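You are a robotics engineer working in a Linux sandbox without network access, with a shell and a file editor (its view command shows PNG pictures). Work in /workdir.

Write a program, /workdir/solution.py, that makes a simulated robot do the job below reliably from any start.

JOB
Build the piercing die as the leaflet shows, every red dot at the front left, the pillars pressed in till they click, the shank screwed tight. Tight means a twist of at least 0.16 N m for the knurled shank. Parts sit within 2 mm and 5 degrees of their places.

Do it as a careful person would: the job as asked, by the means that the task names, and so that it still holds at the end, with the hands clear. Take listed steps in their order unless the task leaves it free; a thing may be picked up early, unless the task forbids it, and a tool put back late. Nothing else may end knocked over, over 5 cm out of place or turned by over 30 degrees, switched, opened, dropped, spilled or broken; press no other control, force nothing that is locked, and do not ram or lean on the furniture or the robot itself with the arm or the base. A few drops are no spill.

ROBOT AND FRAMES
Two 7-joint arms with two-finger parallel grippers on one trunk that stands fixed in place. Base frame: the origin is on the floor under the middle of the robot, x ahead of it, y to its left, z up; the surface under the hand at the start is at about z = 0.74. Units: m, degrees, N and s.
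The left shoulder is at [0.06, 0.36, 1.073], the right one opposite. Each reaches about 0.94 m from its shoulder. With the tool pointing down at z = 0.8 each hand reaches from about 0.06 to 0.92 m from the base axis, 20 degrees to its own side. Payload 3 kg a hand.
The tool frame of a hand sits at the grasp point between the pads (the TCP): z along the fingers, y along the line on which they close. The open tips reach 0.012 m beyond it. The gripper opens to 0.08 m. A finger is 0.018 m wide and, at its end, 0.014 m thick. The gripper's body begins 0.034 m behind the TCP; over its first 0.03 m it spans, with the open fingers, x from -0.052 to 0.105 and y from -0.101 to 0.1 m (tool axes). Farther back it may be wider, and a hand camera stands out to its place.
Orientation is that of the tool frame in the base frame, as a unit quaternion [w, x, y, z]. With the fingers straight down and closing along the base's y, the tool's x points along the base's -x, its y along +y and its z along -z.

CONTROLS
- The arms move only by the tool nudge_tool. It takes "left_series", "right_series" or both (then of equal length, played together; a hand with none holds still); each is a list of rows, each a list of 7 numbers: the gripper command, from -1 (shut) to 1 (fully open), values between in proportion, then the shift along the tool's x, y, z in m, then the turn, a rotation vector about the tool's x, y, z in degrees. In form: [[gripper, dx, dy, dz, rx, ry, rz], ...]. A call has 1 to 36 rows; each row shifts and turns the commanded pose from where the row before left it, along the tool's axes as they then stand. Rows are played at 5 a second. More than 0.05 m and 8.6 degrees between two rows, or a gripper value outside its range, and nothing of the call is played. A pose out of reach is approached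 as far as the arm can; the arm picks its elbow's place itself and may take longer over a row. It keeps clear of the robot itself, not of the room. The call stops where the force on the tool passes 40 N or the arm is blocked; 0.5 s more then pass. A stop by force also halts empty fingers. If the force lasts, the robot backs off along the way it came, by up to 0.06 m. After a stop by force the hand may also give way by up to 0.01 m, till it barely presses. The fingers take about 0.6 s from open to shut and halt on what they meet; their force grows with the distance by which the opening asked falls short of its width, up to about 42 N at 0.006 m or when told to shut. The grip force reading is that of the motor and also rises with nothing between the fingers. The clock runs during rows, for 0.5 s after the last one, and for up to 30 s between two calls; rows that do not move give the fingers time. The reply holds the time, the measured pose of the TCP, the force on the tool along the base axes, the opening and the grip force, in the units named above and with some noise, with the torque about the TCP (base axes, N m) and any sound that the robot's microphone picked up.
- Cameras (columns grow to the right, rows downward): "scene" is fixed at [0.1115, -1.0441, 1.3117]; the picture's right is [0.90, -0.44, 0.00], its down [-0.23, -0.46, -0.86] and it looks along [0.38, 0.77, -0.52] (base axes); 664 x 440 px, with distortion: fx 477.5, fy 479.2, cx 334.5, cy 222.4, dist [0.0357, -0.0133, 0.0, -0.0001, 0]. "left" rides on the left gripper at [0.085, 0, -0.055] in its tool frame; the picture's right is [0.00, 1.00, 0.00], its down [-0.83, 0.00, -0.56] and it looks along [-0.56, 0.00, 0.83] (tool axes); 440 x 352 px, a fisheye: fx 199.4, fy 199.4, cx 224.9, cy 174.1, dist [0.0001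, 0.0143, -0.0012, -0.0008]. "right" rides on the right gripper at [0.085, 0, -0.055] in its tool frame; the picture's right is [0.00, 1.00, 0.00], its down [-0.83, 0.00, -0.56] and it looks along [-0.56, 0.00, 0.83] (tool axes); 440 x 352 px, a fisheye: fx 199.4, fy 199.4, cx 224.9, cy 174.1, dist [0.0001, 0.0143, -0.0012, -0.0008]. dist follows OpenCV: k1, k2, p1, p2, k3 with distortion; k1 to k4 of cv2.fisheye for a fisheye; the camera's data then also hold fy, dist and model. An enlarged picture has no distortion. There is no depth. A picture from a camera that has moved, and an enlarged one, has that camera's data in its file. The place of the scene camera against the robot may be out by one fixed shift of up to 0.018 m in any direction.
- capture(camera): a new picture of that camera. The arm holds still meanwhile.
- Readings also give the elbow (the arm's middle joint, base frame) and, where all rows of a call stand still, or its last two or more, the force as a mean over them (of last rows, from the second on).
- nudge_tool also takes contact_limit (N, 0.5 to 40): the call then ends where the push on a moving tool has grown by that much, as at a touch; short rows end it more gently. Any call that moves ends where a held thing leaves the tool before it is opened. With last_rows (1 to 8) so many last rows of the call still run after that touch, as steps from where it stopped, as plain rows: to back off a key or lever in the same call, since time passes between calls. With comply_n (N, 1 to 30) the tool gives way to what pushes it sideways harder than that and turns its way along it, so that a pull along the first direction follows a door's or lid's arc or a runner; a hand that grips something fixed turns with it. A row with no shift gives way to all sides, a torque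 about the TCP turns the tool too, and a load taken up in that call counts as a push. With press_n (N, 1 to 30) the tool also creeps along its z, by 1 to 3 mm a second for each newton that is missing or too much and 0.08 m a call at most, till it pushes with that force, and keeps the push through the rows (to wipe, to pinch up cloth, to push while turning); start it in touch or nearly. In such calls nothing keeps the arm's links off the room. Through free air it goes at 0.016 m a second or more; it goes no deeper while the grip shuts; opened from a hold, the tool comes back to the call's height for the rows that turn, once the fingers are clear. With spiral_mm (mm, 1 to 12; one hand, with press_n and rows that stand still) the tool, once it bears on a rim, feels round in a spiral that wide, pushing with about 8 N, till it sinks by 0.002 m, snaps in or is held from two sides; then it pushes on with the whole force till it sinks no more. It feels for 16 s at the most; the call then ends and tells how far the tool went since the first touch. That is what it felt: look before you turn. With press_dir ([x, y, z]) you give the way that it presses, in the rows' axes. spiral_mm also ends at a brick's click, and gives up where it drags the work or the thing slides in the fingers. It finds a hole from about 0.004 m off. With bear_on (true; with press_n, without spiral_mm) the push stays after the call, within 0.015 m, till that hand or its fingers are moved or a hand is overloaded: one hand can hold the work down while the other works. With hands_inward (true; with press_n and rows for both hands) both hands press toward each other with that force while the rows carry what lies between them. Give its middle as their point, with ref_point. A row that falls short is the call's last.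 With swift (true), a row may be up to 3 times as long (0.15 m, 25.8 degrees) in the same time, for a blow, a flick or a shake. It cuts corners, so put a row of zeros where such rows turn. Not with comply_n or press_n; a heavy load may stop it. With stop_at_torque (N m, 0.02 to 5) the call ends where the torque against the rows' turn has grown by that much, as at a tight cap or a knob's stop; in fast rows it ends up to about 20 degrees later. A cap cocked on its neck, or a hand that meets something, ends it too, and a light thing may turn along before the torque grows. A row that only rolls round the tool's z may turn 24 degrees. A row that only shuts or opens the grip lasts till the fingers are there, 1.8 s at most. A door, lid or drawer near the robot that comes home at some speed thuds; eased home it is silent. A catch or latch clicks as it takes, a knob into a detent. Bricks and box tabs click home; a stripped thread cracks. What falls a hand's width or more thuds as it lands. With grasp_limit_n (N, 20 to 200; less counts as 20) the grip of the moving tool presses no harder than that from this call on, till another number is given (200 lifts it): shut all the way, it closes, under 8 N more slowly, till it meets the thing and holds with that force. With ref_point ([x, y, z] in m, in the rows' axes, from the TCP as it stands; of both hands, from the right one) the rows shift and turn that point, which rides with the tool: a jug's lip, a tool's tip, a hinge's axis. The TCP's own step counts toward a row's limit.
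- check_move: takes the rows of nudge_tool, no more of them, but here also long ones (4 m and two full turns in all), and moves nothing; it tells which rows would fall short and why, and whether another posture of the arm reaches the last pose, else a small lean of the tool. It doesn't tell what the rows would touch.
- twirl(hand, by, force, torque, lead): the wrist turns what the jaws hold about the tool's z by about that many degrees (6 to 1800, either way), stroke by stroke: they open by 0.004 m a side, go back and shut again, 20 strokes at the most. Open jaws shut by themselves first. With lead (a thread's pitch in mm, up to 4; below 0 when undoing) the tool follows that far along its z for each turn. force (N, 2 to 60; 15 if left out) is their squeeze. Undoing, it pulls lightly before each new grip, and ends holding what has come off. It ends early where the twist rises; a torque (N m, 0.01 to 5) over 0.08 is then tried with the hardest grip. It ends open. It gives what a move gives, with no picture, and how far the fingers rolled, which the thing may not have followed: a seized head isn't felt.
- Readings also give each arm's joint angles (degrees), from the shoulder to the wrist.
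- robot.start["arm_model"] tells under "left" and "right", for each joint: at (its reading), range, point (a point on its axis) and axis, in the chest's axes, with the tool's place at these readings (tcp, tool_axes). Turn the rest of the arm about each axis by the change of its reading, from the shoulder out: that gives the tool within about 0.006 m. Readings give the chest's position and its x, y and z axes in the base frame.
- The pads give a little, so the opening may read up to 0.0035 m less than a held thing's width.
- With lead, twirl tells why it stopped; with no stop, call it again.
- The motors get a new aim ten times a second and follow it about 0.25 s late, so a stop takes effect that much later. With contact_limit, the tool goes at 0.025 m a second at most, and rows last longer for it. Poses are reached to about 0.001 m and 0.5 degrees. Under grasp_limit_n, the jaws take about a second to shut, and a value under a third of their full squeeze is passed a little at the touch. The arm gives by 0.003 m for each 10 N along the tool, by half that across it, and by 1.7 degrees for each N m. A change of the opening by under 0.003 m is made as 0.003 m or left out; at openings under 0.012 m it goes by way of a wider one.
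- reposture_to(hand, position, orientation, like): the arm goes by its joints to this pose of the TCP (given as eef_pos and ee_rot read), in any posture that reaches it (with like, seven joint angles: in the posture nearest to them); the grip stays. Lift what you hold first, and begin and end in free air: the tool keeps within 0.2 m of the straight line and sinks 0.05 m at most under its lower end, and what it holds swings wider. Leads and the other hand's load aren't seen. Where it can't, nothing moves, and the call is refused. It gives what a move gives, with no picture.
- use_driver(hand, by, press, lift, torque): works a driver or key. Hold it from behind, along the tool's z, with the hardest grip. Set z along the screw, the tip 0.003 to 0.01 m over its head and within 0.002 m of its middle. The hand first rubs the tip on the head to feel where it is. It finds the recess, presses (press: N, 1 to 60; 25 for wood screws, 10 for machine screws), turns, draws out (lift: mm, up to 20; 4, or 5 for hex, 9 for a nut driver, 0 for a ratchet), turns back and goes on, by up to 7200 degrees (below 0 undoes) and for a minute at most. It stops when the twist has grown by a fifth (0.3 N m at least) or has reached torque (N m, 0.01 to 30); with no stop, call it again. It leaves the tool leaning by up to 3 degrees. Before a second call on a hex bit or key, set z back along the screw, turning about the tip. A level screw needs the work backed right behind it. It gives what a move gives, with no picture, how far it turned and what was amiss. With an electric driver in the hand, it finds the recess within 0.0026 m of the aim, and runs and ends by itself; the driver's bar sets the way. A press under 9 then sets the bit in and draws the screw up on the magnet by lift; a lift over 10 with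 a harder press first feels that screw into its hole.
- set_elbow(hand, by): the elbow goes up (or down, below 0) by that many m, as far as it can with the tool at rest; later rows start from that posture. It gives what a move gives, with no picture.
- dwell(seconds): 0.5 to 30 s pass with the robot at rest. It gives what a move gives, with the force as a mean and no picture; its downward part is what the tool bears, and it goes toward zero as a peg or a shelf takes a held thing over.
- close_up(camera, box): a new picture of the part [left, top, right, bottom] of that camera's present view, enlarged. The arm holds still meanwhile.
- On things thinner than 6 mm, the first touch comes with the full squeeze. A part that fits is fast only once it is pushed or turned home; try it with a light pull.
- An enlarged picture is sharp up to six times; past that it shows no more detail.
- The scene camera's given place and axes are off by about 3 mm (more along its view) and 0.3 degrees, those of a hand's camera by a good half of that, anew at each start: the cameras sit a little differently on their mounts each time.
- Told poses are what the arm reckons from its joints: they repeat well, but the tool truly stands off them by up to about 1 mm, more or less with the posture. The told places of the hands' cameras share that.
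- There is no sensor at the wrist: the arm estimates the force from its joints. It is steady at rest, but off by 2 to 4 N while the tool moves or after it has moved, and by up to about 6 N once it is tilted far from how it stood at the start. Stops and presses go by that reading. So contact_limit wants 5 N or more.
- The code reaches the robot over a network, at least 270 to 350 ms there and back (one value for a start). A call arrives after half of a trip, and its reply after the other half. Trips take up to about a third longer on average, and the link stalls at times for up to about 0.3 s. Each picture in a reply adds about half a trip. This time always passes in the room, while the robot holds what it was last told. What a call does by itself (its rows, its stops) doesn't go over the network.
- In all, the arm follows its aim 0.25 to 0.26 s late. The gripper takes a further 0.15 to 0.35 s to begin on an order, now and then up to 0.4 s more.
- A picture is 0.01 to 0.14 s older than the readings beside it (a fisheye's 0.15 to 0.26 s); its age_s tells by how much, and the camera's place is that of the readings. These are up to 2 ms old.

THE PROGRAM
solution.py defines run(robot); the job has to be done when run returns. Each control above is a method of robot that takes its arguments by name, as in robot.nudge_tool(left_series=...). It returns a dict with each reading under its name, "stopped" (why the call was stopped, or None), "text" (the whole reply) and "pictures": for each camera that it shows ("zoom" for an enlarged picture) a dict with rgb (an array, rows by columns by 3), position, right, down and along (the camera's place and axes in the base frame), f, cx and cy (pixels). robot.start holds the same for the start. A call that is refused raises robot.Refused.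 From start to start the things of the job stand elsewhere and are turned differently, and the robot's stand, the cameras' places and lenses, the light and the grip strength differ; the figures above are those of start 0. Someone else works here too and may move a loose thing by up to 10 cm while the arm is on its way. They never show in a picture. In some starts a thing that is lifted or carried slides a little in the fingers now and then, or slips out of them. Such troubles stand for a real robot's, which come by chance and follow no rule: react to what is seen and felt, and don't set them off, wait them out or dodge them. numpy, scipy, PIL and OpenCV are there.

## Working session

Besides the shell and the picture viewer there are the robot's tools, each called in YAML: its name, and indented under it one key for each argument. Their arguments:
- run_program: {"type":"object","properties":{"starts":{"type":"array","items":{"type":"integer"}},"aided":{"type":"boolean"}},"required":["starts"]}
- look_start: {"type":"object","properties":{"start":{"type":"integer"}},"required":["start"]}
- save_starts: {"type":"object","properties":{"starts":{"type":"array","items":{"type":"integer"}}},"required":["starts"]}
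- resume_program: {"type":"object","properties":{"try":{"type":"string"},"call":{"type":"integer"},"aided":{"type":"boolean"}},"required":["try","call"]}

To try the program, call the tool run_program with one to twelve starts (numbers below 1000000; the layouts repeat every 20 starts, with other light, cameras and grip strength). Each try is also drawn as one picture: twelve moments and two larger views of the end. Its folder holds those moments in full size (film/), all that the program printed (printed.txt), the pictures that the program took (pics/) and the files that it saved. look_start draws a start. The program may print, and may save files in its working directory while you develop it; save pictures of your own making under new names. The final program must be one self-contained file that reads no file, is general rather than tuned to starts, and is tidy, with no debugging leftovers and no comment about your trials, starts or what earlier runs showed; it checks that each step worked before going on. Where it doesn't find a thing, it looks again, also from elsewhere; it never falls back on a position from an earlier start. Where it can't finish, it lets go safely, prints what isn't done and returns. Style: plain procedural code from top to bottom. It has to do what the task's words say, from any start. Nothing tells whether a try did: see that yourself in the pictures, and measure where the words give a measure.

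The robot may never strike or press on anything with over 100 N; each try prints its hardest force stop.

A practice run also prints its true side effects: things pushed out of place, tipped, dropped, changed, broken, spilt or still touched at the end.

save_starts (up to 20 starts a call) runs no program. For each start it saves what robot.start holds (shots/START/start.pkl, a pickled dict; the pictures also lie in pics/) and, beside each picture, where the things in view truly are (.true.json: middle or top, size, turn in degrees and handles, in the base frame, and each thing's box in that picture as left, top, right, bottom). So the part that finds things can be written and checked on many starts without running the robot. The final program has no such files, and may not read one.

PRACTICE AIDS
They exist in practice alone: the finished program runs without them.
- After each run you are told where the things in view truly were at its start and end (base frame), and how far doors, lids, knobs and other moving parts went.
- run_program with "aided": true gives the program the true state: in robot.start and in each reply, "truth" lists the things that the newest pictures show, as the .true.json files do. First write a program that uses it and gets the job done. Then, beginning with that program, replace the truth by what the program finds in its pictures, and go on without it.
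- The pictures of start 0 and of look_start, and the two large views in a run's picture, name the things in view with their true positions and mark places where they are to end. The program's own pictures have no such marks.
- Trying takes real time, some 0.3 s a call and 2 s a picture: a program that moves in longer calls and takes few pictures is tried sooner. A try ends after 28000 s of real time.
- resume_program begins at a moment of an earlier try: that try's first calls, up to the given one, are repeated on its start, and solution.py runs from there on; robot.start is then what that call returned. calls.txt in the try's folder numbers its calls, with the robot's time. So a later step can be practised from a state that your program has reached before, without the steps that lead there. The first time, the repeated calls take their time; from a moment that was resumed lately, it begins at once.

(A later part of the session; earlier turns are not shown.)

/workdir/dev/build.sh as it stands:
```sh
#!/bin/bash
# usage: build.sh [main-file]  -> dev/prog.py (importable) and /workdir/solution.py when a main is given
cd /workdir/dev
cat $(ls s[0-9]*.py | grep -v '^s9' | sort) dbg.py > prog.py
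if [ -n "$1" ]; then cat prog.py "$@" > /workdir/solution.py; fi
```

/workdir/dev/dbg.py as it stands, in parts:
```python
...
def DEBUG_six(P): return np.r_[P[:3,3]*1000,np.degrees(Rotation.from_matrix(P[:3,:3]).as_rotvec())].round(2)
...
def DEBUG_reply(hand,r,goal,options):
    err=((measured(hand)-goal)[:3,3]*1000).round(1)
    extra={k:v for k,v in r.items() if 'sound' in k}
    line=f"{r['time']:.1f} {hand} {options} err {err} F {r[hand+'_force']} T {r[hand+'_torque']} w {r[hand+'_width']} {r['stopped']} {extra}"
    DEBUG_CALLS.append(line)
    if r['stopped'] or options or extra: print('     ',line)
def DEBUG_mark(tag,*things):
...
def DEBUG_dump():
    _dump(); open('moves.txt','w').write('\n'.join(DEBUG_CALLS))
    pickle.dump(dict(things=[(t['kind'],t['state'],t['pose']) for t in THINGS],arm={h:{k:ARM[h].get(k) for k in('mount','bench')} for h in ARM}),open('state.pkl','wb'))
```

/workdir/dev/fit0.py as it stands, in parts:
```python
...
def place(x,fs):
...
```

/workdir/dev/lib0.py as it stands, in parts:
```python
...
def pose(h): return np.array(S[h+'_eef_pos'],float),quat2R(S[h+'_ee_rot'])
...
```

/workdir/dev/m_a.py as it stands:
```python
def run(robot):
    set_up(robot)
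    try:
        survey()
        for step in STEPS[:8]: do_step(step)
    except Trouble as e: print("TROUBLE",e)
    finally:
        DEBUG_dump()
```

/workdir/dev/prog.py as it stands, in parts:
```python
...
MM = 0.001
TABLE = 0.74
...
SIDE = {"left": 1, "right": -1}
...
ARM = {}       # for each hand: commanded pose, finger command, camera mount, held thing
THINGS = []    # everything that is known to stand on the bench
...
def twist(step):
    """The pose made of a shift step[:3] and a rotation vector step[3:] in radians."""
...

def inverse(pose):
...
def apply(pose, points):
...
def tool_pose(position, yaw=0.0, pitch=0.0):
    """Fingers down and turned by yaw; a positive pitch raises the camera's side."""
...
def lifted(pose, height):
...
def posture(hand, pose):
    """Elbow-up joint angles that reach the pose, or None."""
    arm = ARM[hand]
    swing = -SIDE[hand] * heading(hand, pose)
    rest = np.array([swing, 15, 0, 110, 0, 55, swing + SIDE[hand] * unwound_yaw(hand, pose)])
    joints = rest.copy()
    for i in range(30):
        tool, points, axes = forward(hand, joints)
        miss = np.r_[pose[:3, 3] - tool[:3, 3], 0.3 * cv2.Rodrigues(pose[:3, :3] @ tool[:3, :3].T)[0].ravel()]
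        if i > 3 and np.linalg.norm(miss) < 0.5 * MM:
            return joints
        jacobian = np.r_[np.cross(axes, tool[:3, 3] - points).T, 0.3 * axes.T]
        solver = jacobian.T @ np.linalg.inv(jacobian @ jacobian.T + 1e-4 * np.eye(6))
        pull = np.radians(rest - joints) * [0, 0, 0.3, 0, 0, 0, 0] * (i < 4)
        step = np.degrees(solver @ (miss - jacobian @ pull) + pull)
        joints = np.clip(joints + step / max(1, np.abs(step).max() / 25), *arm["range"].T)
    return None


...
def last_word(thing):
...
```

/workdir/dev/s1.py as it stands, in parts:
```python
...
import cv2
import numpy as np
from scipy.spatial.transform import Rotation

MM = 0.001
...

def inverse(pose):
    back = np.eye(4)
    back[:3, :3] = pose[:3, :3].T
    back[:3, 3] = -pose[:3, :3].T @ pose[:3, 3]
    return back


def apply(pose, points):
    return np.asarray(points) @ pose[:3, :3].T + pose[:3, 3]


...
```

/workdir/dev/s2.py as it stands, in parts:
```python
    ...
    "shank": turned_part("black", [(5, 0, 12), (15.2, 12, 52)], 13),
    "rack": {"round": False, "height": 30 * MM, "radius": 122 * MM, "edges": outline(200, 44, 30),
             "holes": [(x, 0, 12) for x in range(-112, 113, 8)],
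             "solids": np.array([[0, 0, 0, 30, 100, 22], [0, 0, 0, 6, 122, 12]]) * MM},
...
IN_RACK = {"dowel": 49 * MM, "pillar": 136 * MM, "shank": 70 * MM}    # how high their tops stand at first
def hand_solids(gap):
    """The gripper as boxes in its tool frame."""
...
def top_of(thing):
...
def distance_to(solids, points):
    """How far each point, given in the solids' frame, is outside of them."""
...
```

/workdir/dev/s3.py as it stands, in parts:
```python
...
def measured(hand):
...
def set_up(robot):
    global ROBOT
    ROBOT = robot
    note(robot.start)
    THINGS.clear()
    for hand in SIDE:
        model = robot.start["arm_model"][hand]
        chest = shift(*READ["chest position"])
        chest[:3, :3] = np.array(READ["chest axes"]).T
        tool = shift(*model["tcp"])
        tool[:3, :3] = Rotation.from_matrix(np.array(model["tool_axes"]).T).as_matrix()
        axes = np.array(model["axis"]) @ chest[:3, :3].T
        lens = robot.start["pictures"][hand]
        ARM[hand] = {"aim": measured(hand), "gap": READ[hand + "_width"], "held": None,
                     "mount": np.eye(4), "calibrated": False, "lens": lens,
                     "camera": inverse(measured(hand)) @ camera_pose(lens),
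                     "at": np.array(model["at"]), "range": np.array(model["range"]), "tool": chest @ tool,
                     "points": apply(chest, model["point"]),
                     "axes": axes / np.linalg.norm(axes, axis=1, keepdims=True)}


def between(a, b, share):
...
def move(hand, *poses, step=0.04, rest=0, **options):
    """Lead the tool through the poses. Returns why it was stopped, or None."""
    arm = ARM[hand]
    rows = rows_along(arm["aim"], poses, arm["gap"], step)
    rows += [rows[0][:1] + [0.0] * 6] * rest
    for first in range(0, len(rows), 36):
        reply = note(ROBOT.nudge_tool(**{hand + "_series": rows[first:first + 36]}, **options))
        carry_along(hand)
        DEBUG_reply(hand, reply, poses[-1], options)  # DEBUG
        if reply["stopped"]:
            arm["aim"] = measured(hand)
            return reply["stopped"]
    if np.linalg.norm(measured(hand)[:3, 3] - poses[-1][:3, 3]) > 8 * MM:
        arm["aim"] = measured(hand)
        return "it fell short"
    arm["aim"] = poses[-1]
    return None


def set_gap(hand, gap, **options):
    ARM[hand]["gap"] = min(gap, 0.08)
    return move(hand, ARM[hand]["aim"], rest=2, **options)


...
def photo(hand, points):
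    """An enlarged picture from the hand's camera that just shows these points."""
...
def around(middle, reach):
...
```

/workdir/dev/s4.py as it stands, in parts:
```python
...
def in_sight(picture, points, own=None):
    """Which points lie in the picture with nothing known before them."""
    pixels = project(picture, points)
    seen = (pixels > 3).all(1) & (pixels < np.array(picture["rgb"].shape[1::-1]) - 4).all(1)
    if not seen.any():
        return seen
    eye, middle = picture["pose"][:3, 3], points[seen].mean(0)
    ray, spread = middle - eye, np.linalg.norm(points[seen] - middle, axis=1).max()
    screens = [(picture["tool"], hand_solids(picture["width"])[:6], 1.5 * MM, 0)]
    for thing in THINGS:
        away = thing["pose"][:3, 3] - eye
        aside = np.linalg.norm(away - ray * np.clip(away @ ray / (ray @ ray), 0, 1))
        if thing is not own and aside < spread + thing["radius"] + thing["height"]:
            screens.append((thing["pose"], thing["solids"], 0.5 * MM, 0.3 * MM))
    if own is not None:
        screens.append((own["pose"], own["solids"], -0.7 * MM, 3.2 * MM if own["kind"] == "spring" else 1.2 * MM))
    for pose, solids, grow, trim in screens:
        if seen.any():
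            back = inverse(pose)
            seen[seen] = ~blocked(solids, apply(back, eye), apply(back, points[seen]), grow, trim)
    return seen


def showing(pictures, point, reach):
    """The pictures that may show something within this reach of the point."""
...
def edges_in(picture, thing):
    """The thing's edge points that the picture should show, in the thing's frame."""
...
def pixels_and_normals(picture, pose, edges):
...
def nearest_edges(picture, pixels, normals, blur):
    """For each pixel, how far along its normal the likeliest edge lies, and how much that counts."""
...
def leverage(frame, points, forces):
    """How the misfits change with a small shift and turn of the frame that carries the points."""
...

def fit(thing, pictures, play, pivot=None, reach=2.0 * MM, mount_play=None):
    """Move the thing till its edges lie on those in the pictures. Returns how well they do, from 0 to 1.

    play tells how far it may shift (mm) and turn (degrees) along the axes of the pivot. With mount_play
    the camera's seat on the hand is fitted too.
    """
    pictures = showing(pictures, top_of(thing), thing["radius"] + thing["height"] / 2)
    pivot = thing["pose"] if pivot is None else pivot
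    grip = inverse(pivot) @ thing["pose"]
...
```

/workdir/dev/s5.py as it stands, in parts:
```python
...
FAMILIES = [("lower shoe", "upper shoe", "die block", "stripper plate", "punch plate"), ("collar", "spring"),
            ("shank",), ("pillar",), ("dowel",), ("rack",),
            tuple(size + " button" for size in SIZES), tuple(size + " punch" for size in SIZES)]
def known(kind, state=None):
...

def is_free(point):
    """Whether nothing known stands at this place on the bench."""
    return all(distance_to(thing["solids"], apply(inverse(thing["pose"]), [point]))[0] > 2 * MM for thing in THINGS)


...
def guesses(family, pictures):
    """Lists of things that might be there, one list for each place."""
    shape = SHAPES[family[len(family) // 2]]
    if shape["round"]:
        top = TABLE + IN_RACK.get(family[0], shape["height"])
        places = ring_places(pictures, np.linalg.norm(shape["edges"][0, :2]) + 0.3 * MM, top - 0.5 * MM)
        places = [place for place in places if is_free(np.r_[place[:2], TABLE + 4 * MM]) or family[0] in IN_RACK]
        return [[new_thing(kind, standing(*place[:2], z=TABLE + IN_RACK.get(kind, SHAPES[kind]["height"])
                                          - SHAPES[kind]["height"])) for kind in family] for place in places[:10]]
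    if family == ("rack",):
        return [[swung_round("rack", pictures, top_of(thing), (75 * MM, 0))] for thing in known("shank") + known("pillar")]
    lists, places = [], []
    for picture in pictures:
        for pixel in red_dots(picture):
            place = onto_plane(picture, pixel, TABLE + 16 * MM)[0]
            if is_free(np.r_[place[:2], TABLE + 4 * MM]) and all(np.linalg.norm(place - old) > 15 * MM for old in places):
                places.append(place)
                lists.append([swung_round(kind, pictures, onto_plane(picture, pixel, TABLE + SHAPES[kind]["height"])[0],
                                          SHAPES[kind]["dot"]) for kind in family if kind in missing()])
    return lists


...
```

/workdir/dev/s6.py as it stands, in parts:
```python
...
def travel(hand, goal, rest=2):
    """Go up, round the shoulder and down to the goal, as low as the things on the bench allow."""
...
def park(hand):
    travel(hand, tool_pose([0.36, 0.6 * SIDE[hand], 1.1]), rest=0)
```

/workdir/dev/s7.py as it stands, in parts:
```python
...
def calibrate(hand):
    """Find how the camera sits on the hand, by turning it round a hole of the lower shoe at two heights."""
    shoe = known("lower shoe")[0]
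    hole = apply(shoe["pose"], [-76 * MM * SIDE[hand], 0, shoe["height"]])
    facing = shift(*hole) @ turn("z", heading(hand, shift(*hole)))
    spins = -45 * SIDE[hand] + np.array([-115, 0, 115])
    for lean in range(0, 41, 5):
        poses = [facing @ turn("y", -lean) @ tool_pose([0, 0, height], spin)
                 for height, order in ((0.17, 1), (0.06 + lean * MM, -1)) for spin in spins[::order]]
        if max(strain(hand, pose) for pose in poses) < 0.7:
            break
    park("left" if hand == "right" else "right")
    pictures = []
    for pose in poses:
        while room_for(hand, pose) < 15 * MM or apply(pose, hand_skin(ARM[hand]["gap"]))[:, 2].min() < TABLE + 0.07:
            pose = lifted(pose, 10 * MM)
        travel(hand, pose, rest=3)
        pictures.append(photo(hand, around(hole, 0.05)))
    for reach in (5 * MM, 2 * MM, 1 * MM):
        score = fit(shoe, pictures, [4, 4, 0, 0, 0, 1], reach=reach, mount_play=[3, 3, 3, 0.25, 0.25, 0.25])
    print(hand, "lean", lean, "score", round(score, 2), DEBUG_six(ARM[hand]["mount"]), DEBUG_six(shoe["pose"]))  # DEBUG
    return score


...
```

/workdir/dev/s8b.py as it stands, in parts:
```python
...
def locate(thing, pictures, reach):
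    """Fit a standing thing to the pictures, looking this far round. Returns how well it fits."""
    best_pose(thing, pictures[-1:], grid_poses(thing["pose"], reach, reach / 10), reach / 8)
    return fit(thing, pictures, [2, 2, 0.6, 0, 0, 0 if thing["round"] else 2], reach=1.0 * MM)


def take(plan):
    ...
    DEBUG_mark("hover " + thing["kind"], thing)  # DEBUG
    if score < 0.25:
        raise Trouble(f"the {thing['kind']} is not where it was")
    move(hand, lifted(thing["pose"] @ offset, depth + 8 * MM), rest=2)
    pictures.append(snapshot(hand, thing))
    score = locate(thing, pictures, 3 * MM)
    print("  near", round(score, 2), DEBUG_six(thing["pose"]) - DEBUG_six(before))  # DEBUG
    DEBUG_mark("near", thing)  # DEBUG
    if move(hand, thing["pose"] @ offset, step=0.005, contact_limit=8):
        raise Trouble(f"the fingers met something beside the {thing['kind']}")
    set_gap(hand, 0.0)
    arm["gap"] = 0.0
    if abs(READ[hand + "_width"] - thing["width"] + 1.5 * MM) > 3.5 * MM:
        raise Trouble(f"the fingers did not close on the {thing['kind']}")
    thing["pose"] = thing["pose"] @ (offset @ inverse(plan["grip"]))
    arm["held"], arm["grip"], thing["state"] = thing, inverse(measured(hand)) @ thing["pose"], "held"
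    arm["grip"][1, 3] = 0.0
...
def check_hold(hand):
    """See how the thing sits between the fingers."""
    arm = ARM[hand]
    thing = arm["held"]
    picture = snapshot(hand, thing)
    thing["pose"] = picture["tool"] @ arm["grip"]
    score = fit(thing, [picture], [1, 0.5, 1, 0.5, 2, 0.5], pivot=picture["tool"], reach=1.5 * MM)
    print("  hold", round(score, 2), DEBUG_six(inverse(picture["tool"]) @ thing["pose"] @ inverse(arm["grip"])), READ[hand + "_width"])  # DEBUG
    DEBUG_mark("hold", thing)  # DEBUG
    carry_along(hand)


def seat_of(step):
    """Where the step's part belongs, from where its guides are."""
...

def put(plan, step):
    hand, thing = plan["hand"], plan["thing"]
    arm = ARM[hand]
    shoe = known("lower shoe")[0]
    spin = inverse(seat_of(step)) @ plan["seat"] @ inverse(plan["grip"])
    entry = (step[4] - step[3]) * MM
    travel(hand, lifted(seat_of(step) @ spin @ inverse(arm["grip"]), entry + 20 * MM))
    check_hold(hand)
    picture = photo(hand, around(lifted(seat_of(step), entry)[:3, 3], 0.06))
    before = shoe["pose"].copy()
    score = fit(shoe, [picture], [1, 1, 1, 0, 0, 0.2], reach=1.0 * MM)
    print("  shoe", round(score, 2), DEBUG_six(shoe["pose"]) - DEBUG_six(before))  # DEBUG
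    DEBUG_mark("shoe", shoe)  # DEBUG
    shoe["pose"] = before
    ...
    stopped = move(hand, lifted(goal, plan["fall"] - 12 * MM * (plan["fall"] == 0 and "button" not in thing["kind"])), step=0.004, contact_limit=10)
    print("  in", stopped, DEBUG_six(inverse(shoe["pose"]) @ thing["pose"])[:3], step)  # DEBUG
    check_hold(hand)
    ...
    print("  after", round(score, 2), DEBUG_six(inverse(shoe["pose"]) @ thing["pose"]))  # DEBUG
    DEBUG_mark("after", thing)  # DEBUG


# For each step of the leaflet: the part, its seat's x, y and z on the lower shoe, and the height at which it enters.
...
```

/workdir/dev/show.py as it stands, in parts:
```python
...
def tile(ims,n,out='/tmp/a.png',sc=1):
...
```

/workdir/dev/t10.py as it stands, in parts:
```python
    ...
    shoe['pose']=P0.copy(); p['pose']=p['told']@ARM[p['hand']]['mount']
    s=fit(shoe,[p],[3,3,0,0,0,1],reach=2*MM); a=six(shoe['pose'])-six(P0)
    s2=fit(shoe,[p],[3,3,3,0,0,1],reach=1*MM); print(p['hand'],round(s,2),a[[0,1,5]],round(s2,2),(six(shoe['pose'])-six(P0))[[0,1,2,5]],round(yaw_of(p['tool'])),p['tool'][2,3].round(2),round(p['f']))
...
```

View /tmp/a.png

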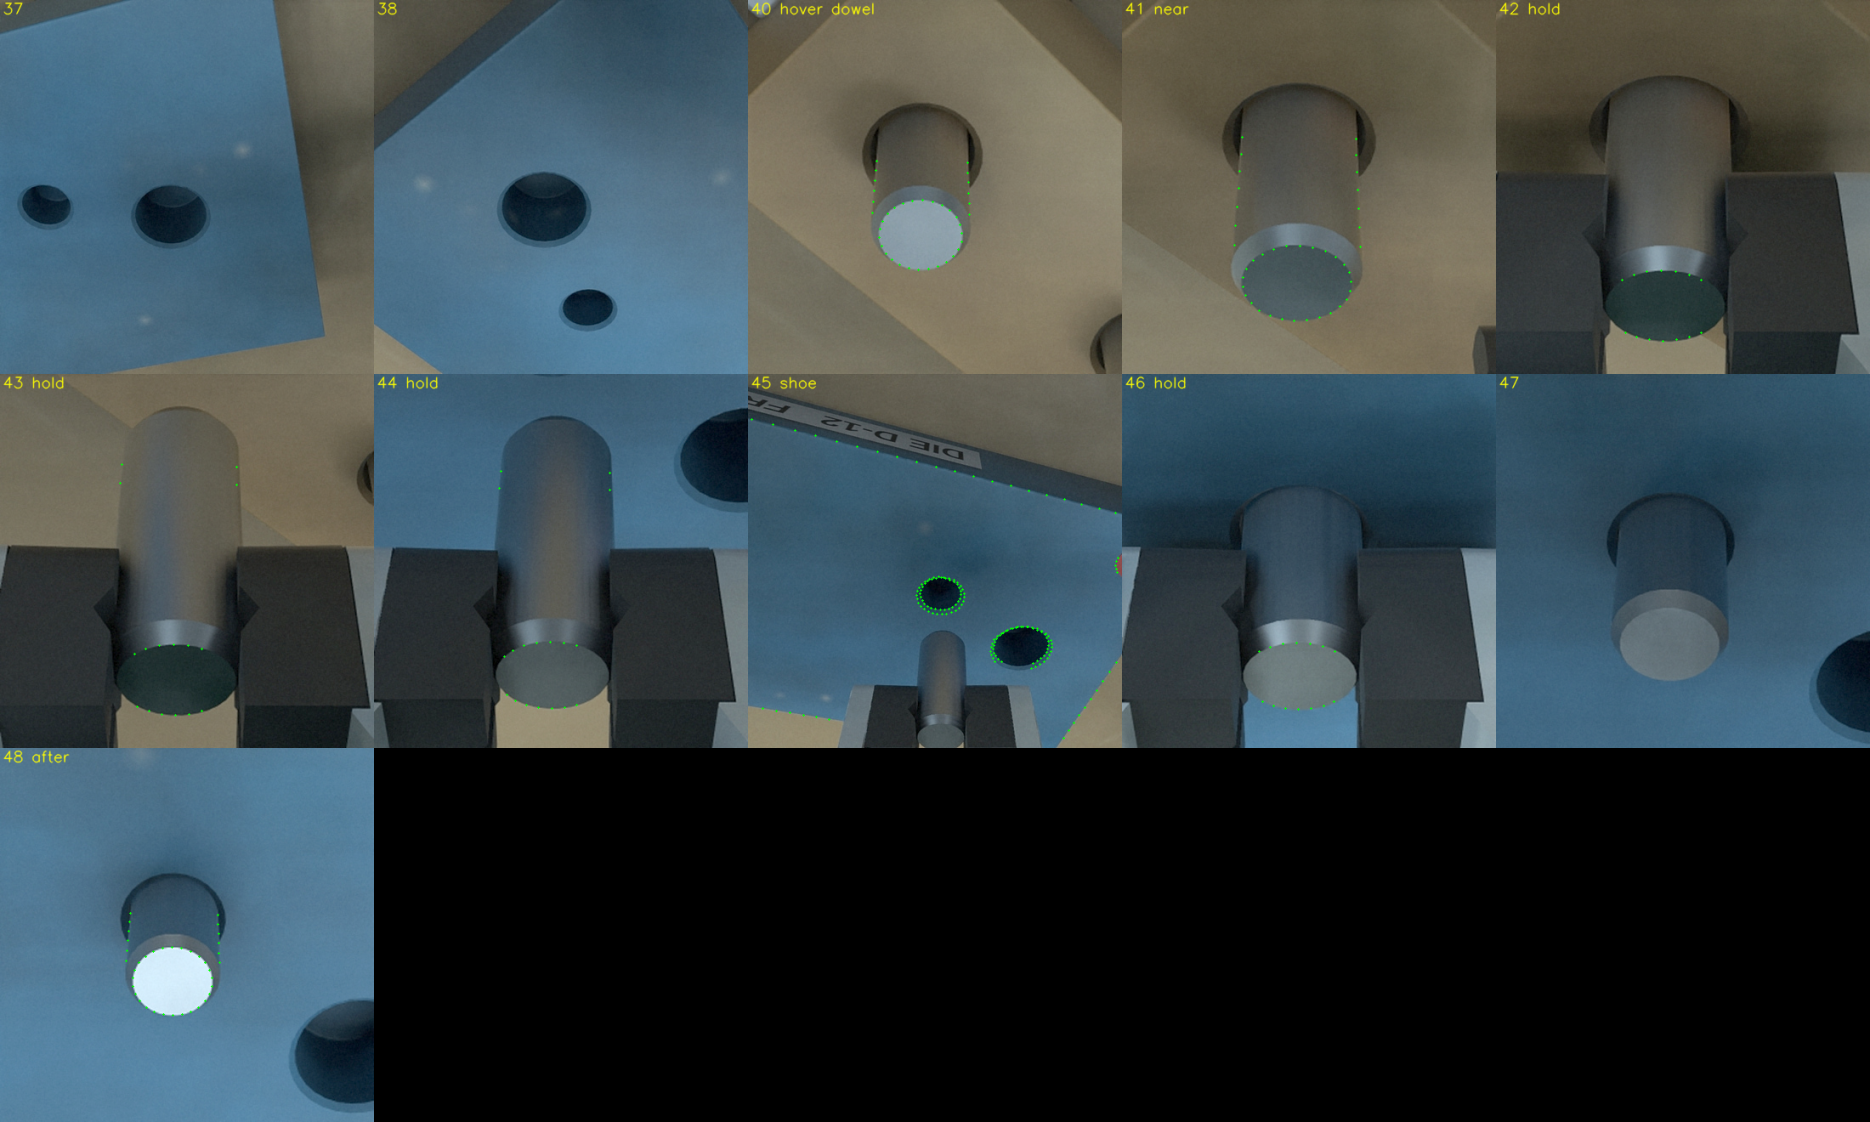

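```bash
cd /workdir/dev; python3 - <<'EOF'
s=open('s4.py').read()
a=s.index('def fit(')
s=s[:a]+'''def fit(things, pictures, play, pivot=None, reach=1.0 * MM, mount_play=None):
    """Move the things as one till their edges lie on those in the pictures. Returns how well they do, 0 to 1.

    play tells how far they may shift (mm) and turn (degrees) along the axes of the pivot. With mount_play
    the camera's seat on the hand is fitted too.
    """
    pairs = [(picture, thing) for thing in things
             for picture in showing(pictures, top_of(thing), thing["radius"] + thing["height"] / 2)]
    pivot = things[0]["pose"] if pivot is None else pivot
    units = np.tile(np.r_[[MM] * 3, [np.radians(1)] * 3], 2)
    play = np.r_[play, np.zeros(6) if mount_play is None else mount_play] * units
    moved, score = np.zeros(12), 0.0
    for count, share in enumerate((1, 0.7, 0.5, 0.35, 0.25, 0.15, 0.1, 0, 0, 0)):
        if count in (0, 4):
            shown = [edges_in(picture, thing) for picture, thing in pairs]
        matrix, target, counted = np.eye(12), -moved, []
        for (picture, thing), edges in zip(pairs, shown):
            if len(edges) < 6:
                continue
            points = apply(thing["pose"], edges[:, :3])
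            seen = apply(inverse(picture["pose"]), points)
            scale = picture["f"] / seen[:, 2].mean()
            pixels, normals = pixels_and_normals(picture, thing["pose"], edges)
            offsets, weights = nearest_edges(picture, pixels, normals, max(max(share * reach, 0.15 * MM) * scale, 0.9))
            forces = np.c_[normals, -(normals * seen[:, :2]).sum(1) / seen[:, 2]] * picture["f"] / seen[:, 2:]
            forces = forces @ picture["pose"][:3, :3].T
            rates = np.c_[leverage(pivot, points, forces), -leverage(picture["pose"], points, forces)] * play
            trust = weights / (1 + (0.3 * MM * scale) ** 2)
            matrix += rates.T @ (rates * trust[:, None])
            target += rates.T @ (trust * offsets)
            counted.append(weights)
        if not counted:
            return 0.0
        step = np.linalg.solve(matrix, target)
        moved += step
        change = pivot @ twist((step * play)[:6]) @ inverse(pivot)
        pivot = change @ pivot
        for thing in things:
            thing["pose"] = change @ thing["pose"]
        if mount_play is not None:
            for picture in pictures:
                picture["pose"] = picture["pose"] @ twist((step * play)[6:])
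        score = float(np.concatenate(counted).mean())
    return score


'''
s=s.replace('''    screens = [(picture["tool"], hand_solids(picture["width"])[:6], 1.5 * MM, 0)]''','''    screens = [(picture["tool"], hand_solids(picture["width"])[:6], 0 if own and own["state"] == "held" else MM, 0)]''')
open('s4.py','w').write(s)
s=open('s5.py').read()
s=s.replace('fit(thing, pictures','fit([thing], pictures').replace('("dowel",), ("rack",),','("rack",), ("dowel",),')
s=s.replace('''        places = [place for place in places if is_free(np.r_[place[:2], TABLE + 4 * MM]) or family[0] in IN_RACK]
''','''        places = [place for place in places if is_free(np.r_[place[:2], TABLE + 4 * MM], "rack" * (family[0] in IN_RACK))
                  and not (family == ("dowel",) and is_free(np.r_[place[:2], TABLE + 20 * MM], "leaflet"))]
''')
s=s.replace('''def is_free(point):
    """Whether nothing known stands at this place on the bench."""
    return all(distance_to(thing["solids"], apply(inverse(thing["pose"]), [point]))[0] > 2 * MM for thing in THINGS)
''','''def is_free(point, but=""):
    """Whether no known thing, but for those of one kind, takes up this point."""
    return all(distance_to(thing["solids"], apply(inverse(thing["pose"]), [point]))[0] > 2 * MM
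               for thing in THINGS if thing["kind"] != but)
''')
open('s5.py','w').write(s)
s=open('s2.py').read()
s=s.replace('''"holes": [(x, 0, 12) for x in range(-112, 113, 8)],''','''"holes": [(x, 0, 14) for x in (-111, 111)],''').replace('"rack": {"round": False, "height": 30 * MM','"rack": {"round": False, "height": 6 * MM')
open('s2.py','w').write(s)
s=open('s7.py').read()
s=s.replace('fit(shoe, pictures','fit([shoe], pictures').replace('''    print(hand, "lean"''','''    ARM[hand].update(mount=inverse(pictures[0]["told"]) @ pictures[0]["pose"], shoe=shoe["pose"])
    print(hand, "lean"''')
open('s7.py','w').write(s)
s=open('s6.py').read()
s=s.replace('''    travel(hand, tool_pose([0.36, 0.6 * SIDE[hand], 1.1]), rest=0)
''','''    pose = tool_pose([0.36, 0.6 * SIDE[hand], 1.1])
    if np.abs(ARM[hand]["aim"] - pose).max() > 0.01:
        travel(hand, pose, rest=0)
''')
open('s6.py','w').write(s)
s=open('s3.py').read()
s=s.replace('''            arm["aim"] = measured(hand)
            return reply["stopped"]
''','''            here = measured(hand)
            if "row's line" in reply["stopped"] and len(poses) == 1:
                way = poses[0][:3, 3] - arm["aim"][:3, 3]
                here = between(arm["aim"], poses[0], (here[:3, 3] - arm["aim"][:3, 3]) @ way / (way @ way))
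            arm["aim"] = here
            return reply["stopped"]
''').replace('''def set_gap(''','''def truly(hand, pose):
    """What to aim at so that the tool, which lags behind its aim a little, comes to this pose."""
    return pose @ inverse(measured(hand)) @ ARM[hand]["aim"]


def set_gap(''')
open('s3.py','w').write(s)
s=open('s8b.py').read()
s=s.replace('fit(thing, pictures','fit([thing], pictures').replace('fit(thing, [picture]','fit([thing], [picture]')
s=s.replace('''if move(hand, thing["pose"] @ offset, step=0.005''','''if move(hand, truly(hand, thing["pose"] @ offset), step=0.005''')
a=s.index('    shoe = known("lower shoe")[0]\n    spin'); b=s.index('    print("  in"')
s=s[:a]+'''    shoe = known("lower shoe")[0]
    spin = inverse(seat_of(step)) @ plan["seat"] @ inverse(plan["grip"])
    entry = (step[4] - step[3]) * MM
    move_die(ARM[hand]["shoe"])
    pictures = []
    travel(hand, lifted(seat_of(step) @ spin @ inverse(arm["grip"]), entry + 30 * MM))
    check_hold(hand)
    for height in (5 * MM, None):
        pictures.append(photo(hand, around(lifted(seat_of(step), entry)[:3, 3], 0.05 if thing["round"] else 0.13)))
        move_die(ARM[hand]["shoe"])
        score = fit([shoe] + [t for t in THINGS if t["state"] == "fitted" and last_word(t) in ("pillar", "block", "plate", "shoe")], pictures, [1, 1, 0.5, 0, 0, 0.15])
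        print("  die", round(score, 2), DEBUG_six(shoe["pose"]) - DEBUG_six(ARM[hand]["shoe"]))  # DEBUG
        DEBUG_mark("die", shoe, *[t for t in THINGS if t["state"] == "fitted"])  # DEBUG
        goal = seat_of(step) @ spin @ inverse(arm["grip"])
        if height:
            move(hand, lifted(goal, entry + height), step=0.01, rest=1)
    stopped = move(hand, truly(hand, lifted(goal, plan["fall"] - 12 * MM * (plan["fall"] == 0 and thing["kind"] in ("pillar", "upper shoe", "shank")))), step=0.005, contact_limit=10)
    stopped = bool(stopped)
'''+s[b:]
s=s.replace('''def put(plan''','''def move_die(pose):
    """Take the lower shoe, with all that is on it, to be at this pose."""
    shoe = known("lower shoe")[0]
    change = pose @ inverse(shoe["pose"])
    for thing in [shoe] + [thing for thing in THINGS if thing["state"] == "fitted"]:
        thing["pose"] = change @ thing["pose"]


def put(plan''').replace('''    DEBUG_mark("after", thing)  # DEBUG
''','''    DEBUG_mark("after", thing)  # DEBUG
    if thing["kind"] != "pillar": thing["pose"] = seat_of(step) @ spin
''')
open('s8b.py','w').write(s)
s=open('dbg.py').read()
s=s.replace("{r['stopped']} {extra}","{(r['stopped'] or '')[:70]} {extra}").replace("for k in('mount','bench')","for k in('mount','bench','shoe')")
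open('dbg.py','w').write(s)
EOF
./build.sh m_a.py; sed -i 's/fit(shoe,/fit([shoe],/g' t10.py; python3 t10.py | tail -5
```

```text
    [ 0.555 -0.44 ] [] [array([-0.041,  0.091,  0.037], dtype=float32)]
    [ 0.556 -0.451] [] [array([-0.035,  0.1  ,  0.038], dtype=float32)]
    [ 0.553 -0.541] [] [array([-0.041,  0.082,  0.03 ], dtype=float32)]
    [ 0.567 -0.532] [] [array([-0.022,  0.113,  0.017], dtype=float32)]
    [ 0.555 -0.485] [] [array([-0.053,  0.096,  0.03 ], dtype=float32)]
```

run_program:
  starts: [0]

```text
start 0: the program crashed; ended at 116 s after 61 calls; force stops 0; side effects: none; picture: runs/011_start0/film.png
truly, at the start (base frame, m): dowel middle [0.565, 0.013, 0.775], turned -90.0 degrees; stop collar middle [0.423, 0.256, 0.755], turned 135.0 degrees; pillar spring middle [0.63, -0.477, 0.756], turned -127.0 degrees; dowel middle [0.565, -0.033, 0.775], turned -90.0 degrees; stop collar middle [0.392, -0.059, 0.755], turned 1.0 degrees; pillar spring middle [0.43, -0.678, 0.756], turned 24.0 degrees; small die button middle [0.387, -0.338, 0.753], turned -46.0 degrees; small punch middle [0.598, -0.692, 0.768], turned -162.0 degrees; medium die button middle [0.342, -0.349, 0.753], turned 123.0 degrees; medium punch middle [0.518, -0.39, 0.768], turned 0.0 degrees; large die button middle [0.321, -0.561, 0.753], turned -2.0 degrees; large punch middle [0.322, -0.263, 0.768], turned -40.0 degrees; die block middle [0.376, -0.145, 0.748], turned -164.0 degrees; stripper plate middle [0.377, 0.058, 0.744], turned 139.0 degrees; punch plate middle [0.385, -0.494, 0.745], turned -85.0 degrees; upper die shoe middle [0.462, -0.488, 0.756], turned -90.0 degrees
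truly, at the end (base frame, m): dowel middle [0.565, 0.013, 0.775], turned -90.0 degrees; stop collar middle [0.423, 0.256, 0.755], turned 135.0 degrees; pillar spring middle [0.63, -0.477, 0.756], turned -127.0 degrees; dowel middle [0.565, -0.033, 0.775], turned -90.0 degrees; stop collar middle [0.392, -0.059, 0.755], turned 1.0 degrees; pillar spring middle [0.43, -0.678, 0.756], turned 24.0 degrees; small die button middle [0.387, -0.338, 0.753], turned -46.0 degrees; small punch middle [0.598, -0.692, 0.768], turned -162.0 degrees; medium die button middle [0.342, -0.349, 0.753], turned 123.0 degrees; medium punch middle [0.518, -0.39, 0.768], turned 0.0 degrees; large die button middle [0.321, -0.561, 0.753], turned -2.0 degrees; large punch middle [0.322, -0.263, 0.768], turned -40.0 degrees; die block middle [0.376, -0.145, 0.748], turned -164.0 degrees; stripper plate middle [0.377, 0.058, 0.744], turned 139.0 degrees; punch plate middle [0.385, -0.494, 0.745], turned -85.0 degrees; upper die shoe middle [0.462, -0.488, 0.756], turned -90.0 degrees
left lean 0 score 0.0 [-0.17 -0.4  -0.25 -0.2   0.13  0.05] [-65564.73  10853.72    740.        0.        0.      -89.85]
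Traceback (most recent call last):
  File "solution.py", line 1280, in run
    survey()
    ~~~~~~^^
  File "solution.py", line 985, in survey
    calibrate(hand)
    ~~~~~~~~~^^^^^^
  File "solution.py", line 958, in calibrate
    travel(hand, pose, rest=3)
    ~~~~~~^^^^^^^^^^^^^^^^^^^^
  File "solution.py", line 886, in travel
    ways = first + np.linspace(0, 1, count + 1)[:, None] * (last - first)
                   ~~~~~~~~~~~^^^^^^^^^^^^^^^^^
numpy._core._exceptions._ArrayMemoryError: Unable to allocate 464. TiB for an array with shape (63758407544661,) and data type float64
```

```bash
cd /workdir/dev; python3 - <<'EOF'
s=open('s1.py').read()
a=s.index('def inverse'); b=s.index('def apply')
s=s[:a]+s[b:]
s=s.replace('import numpy as np\n','import numpy as np\nfrom numpy.linalg import inv, norm\n')
open('s1.py','w').write(s)
EOF
sed -i 's/inverse(/inv(/g; s/np\.linalg\.norm(/norm(/g; s/np\.linalg\.inv(/inv(/g' s[1-9]*.py tl.py dbg.py; ./build.sh m_a.py; wc -l s[0-9]*.py; python3 t10.py | cut -c1-120| sed -n '7p;13,15p'
```

```text
   79 s1.py
  141 s2.py
  158 s3.py
   59 s3b.py
  133 s4.py
  231 s5.py
   96 s6.py
   97 s7.py
   98 s8.py
  143 s8b.py
 1235 total
right 0.61 [0.08 0.02 0.04] 0.61 [ 0.1  -0.05 -0.22  0.06] -65 0.93 1134
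    [ 0.566 -0.031] [('dowel', 0.6)] [array([ 0.182,  0.355, -0.063], dtype=float32)]
    [0.565 0.014] [('dowel', 0.47)] [array([ 0.177,  0.364, -0.055], dtype=float32)]
    [ 0.567 -0.445] [] [array([-0.027,  0.095,  0.021], dtype=float32)]
```

run_program:
  starts: [0]

```text
start 0: the program ran to its end; ended at 431 s after 251 calls; force stops 1, the hardest at 40 N; side effects: none; picture: runs/012_start0/film.png
truly, at the start (base frame, m): dowel middle [0.565, 0.013, 0.775], turned -90.0 degrees; stop collar middle [0.423, 0.256, 0.755], turned 135.0 degrees; pillar spring middle [0.63, -0.477, 0.756], turned -127.0 degrees; dowel middle [0.565, -0.033, 0.775], turned -90.0 degrees; stop collar middle [0.392, -0.059, 0.755], turned 1.0 degrees; pillar spring middle [0.43, -0.678, 0.756], turned 24.0 degrees; small die button middle [0.387, -0.338, 0.753], turned -46.0 degrees; small punch middle [0.598, -0.692, 0.768], turned -162.0 degrees; medium die button middle [0.342, -0.349, 0.753], turned 123.0 degrees; medium punch middle [0.518, -0.39, 0.768], turned 0.0 degrees; large die button middle [0.321, -0.561, 0.753], turned -2.0 degrees; large punch middle [0.322, -0.263, 0.768], turned -40.0 degrees; die block middle [0.376, -0.145, 0.748], turned -164.0 degrees; stripper plate middle [0.377, 0.058, 0.744], turned 139.0 degrees; punch plate middle [0.385, -0.494, 0.745], turned -85.0 degrees; upper die shoe middle [0.462, -0.488, 0.756], turned -90.0 degrees
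truly, at the end (base frame, m): dowel middle [0.536, -0.285, 0.766], turned -16.0 degrees; stop collar middle [0.423, 0.256, 0.755], turned 135.0 degrees; pillar spring middle [0.63, -0.477, 0.756], turned -127.0 degrees; dowel middle [0.51, -0.195, 0.766], turned -124.0 degrees; stop collar middle [0.392, -0.059, 0.755], turned 1.0 degrees; pillar spring middle [0.43, -0.678, 0.756], turned 24.0 degrees; small die button middle [0.525, -0.215, 0.777], turned -70.0 degrees; small punch middle [0.598, -0.692, 0.768], turned -162.0 degrees; medium die button middle [0.525, -0.239, 0.777], turned 105.0 degrees; medium punch middle [0.518, -0.39, 0.768], turned 0.0 degrees; large die button middle [0.525, -0.264, 0.777], turned 111.0 degrees; large punch middle [0.322, -0.263, 0.768], turned -40.0 degrees; die block middle [0.525, -0.239, 0.772], turned -90.0 degrees; stripper plate middle [0.377, 0.058, 0.744], turned 139.0 degrees; punch plate middle [0.385, -0.494, 0.745], turned -85.0 degrees; upper die shoe middle [0.462, -0.488, 0.756], turned -90.0 degrees
] 0.018
      384.6 right {'press_n': 15} err [ 0.4 -0.2 -0.2] F [-2.5, -3.0, 12.2] T [-0.03, 0.07, -0.1] w 0.018  {}
  press 15 [-75.86   0.53   8.09] time: 384.6
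left_eef_pos: [0.3641, 0.6005, 1.1001]
left_ee_rot: [-0.002, 0.001, 1.0, -0.002]
left_force: [-0.2, 0.8, -1.0]
left_mean force: [-0.34, 0.
      387.7 right {'press_n': 30} err [-0.2 -0.1 -1.1] F [-8.3, -3.2, 26.4] T [-0.02, 0.16, -0.09] w 0.018  {}
  press 30 [-76.47   1.13   6.99] time: 387.7
left_eef_pos: [0.3637, 0.6007, 1.1002]
left_ee_rot: [-0.002, 0.001, 1.0, -0.002]
left_force: [-0.3, 0.7, -1.0]
left_mean force: [-0.34, 0.
  hold 0.65 [ 0.47  0.72 -0.34  0.05  0.42 -0.  ] 0.018
  after 0.48 [-76.07  -0.62   7.58  -0.    -0.   120.  ]
('pillar', 76, 0, 5, 25) right cost 0.0 grip [  0.   0. 120.] pitch -0 yaws 45 -0 spare 9.000000000000002 fall 0.0 t=395 pic 111
  hover 0.58 [0.29 2.02 0.52 0.   0.   0.  ]
  near 0.5 [-0.09  1.79  1.38  0.    0.    0.  ]
      403.5 right {'contact_limit': 8} err [ 0.1  0.7 -1.5] F [-0.5, 0.2, 0.7] T [-0.12, -0.25, -0.1] w 0.036  {}
  grip [ 0.43  0.54 -0.08  0.26 -0.02  0.07] 0.0176
  hold 0.68 [ 0.15  0.19 -0.18 -0.02  0.16  0.  ] 0.0176
      407.4 right {} err [ 0.1  0.3 -1.4] F [0.2, -0.1, 1.4] T [-0.15, 0.01, -0.28] w 0.0 stopped in row 5 (right hand): the held thing left the tool; the comma {}
  hold 0.57 [ 0.05 -0.22 -0.   -0.34 -0.09 -0.  ] 0.0
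  hold 0.03 [ 0.05  0.35  0.01 -0.53  0.53  0.  ] 0.0
  die 0.57 [ 0.74  0.11  0.19  0.    0.   -0.07]
  die 0.54 [ 0.69  0.16  0.41  0.    0.   -0.12]
      418.0 right {'contact_limit': 10} err [-0.3 -0.8  0.1] F [1.1, 0.3, 1.6] T [0.0, -0.01, 0.09] w 0.0  {}
  in False [76.32 -0.08 -6.62] ('pillar', 76, 0, 5, 25)
  hold 0.06 [ 0.01  0.02 -0.   -0.04  0.01 -0.  ] 0.0
      421.6 right {'press_n': 15} err [ -0.3  -0.1 -39.9] F [0.3, -0.1, 1.0] T [-0.15, -0.05, 0.08] w 0.0  {}
  press 15 [ 75.62  -0.08 -46.62] time: 421.6
left_eef_pos: [0.3643, 0.6008, 1.0998]
left_ee_rot: [-0.002, 0.001, 1.0, -0.002]
left_force: [0.2, 0.3, -1.1]
left_mean force: [-0.1, 0.42
      424.0 right {'press_n': 30} err [ -0.3  -0.1 -37.8] F [-0.3, -0.6, 1.0] T [0.04, -0.11, 0.05] w 0.0 stopped in row 8 (right hand): the force on the tool passed its limit  {}
  press 30 [ 75.72  -0.38 -84.42] time: 424.0
left_eef_pos: [0.3644, 0.6008, 1.0998]
left_ee_rot: [-0.002, 0.001, 1.0, -0.002]
left_force: [1.2, -0.5, -1.8]
left_mean force: [-0.18, 0.
  hold 0.0 [ 0.  0.  0.  0. -0.  0.] 0.0
  after 0.09 [75.25 -0.06 -9.07 -0.   -0.   90.  ]
```

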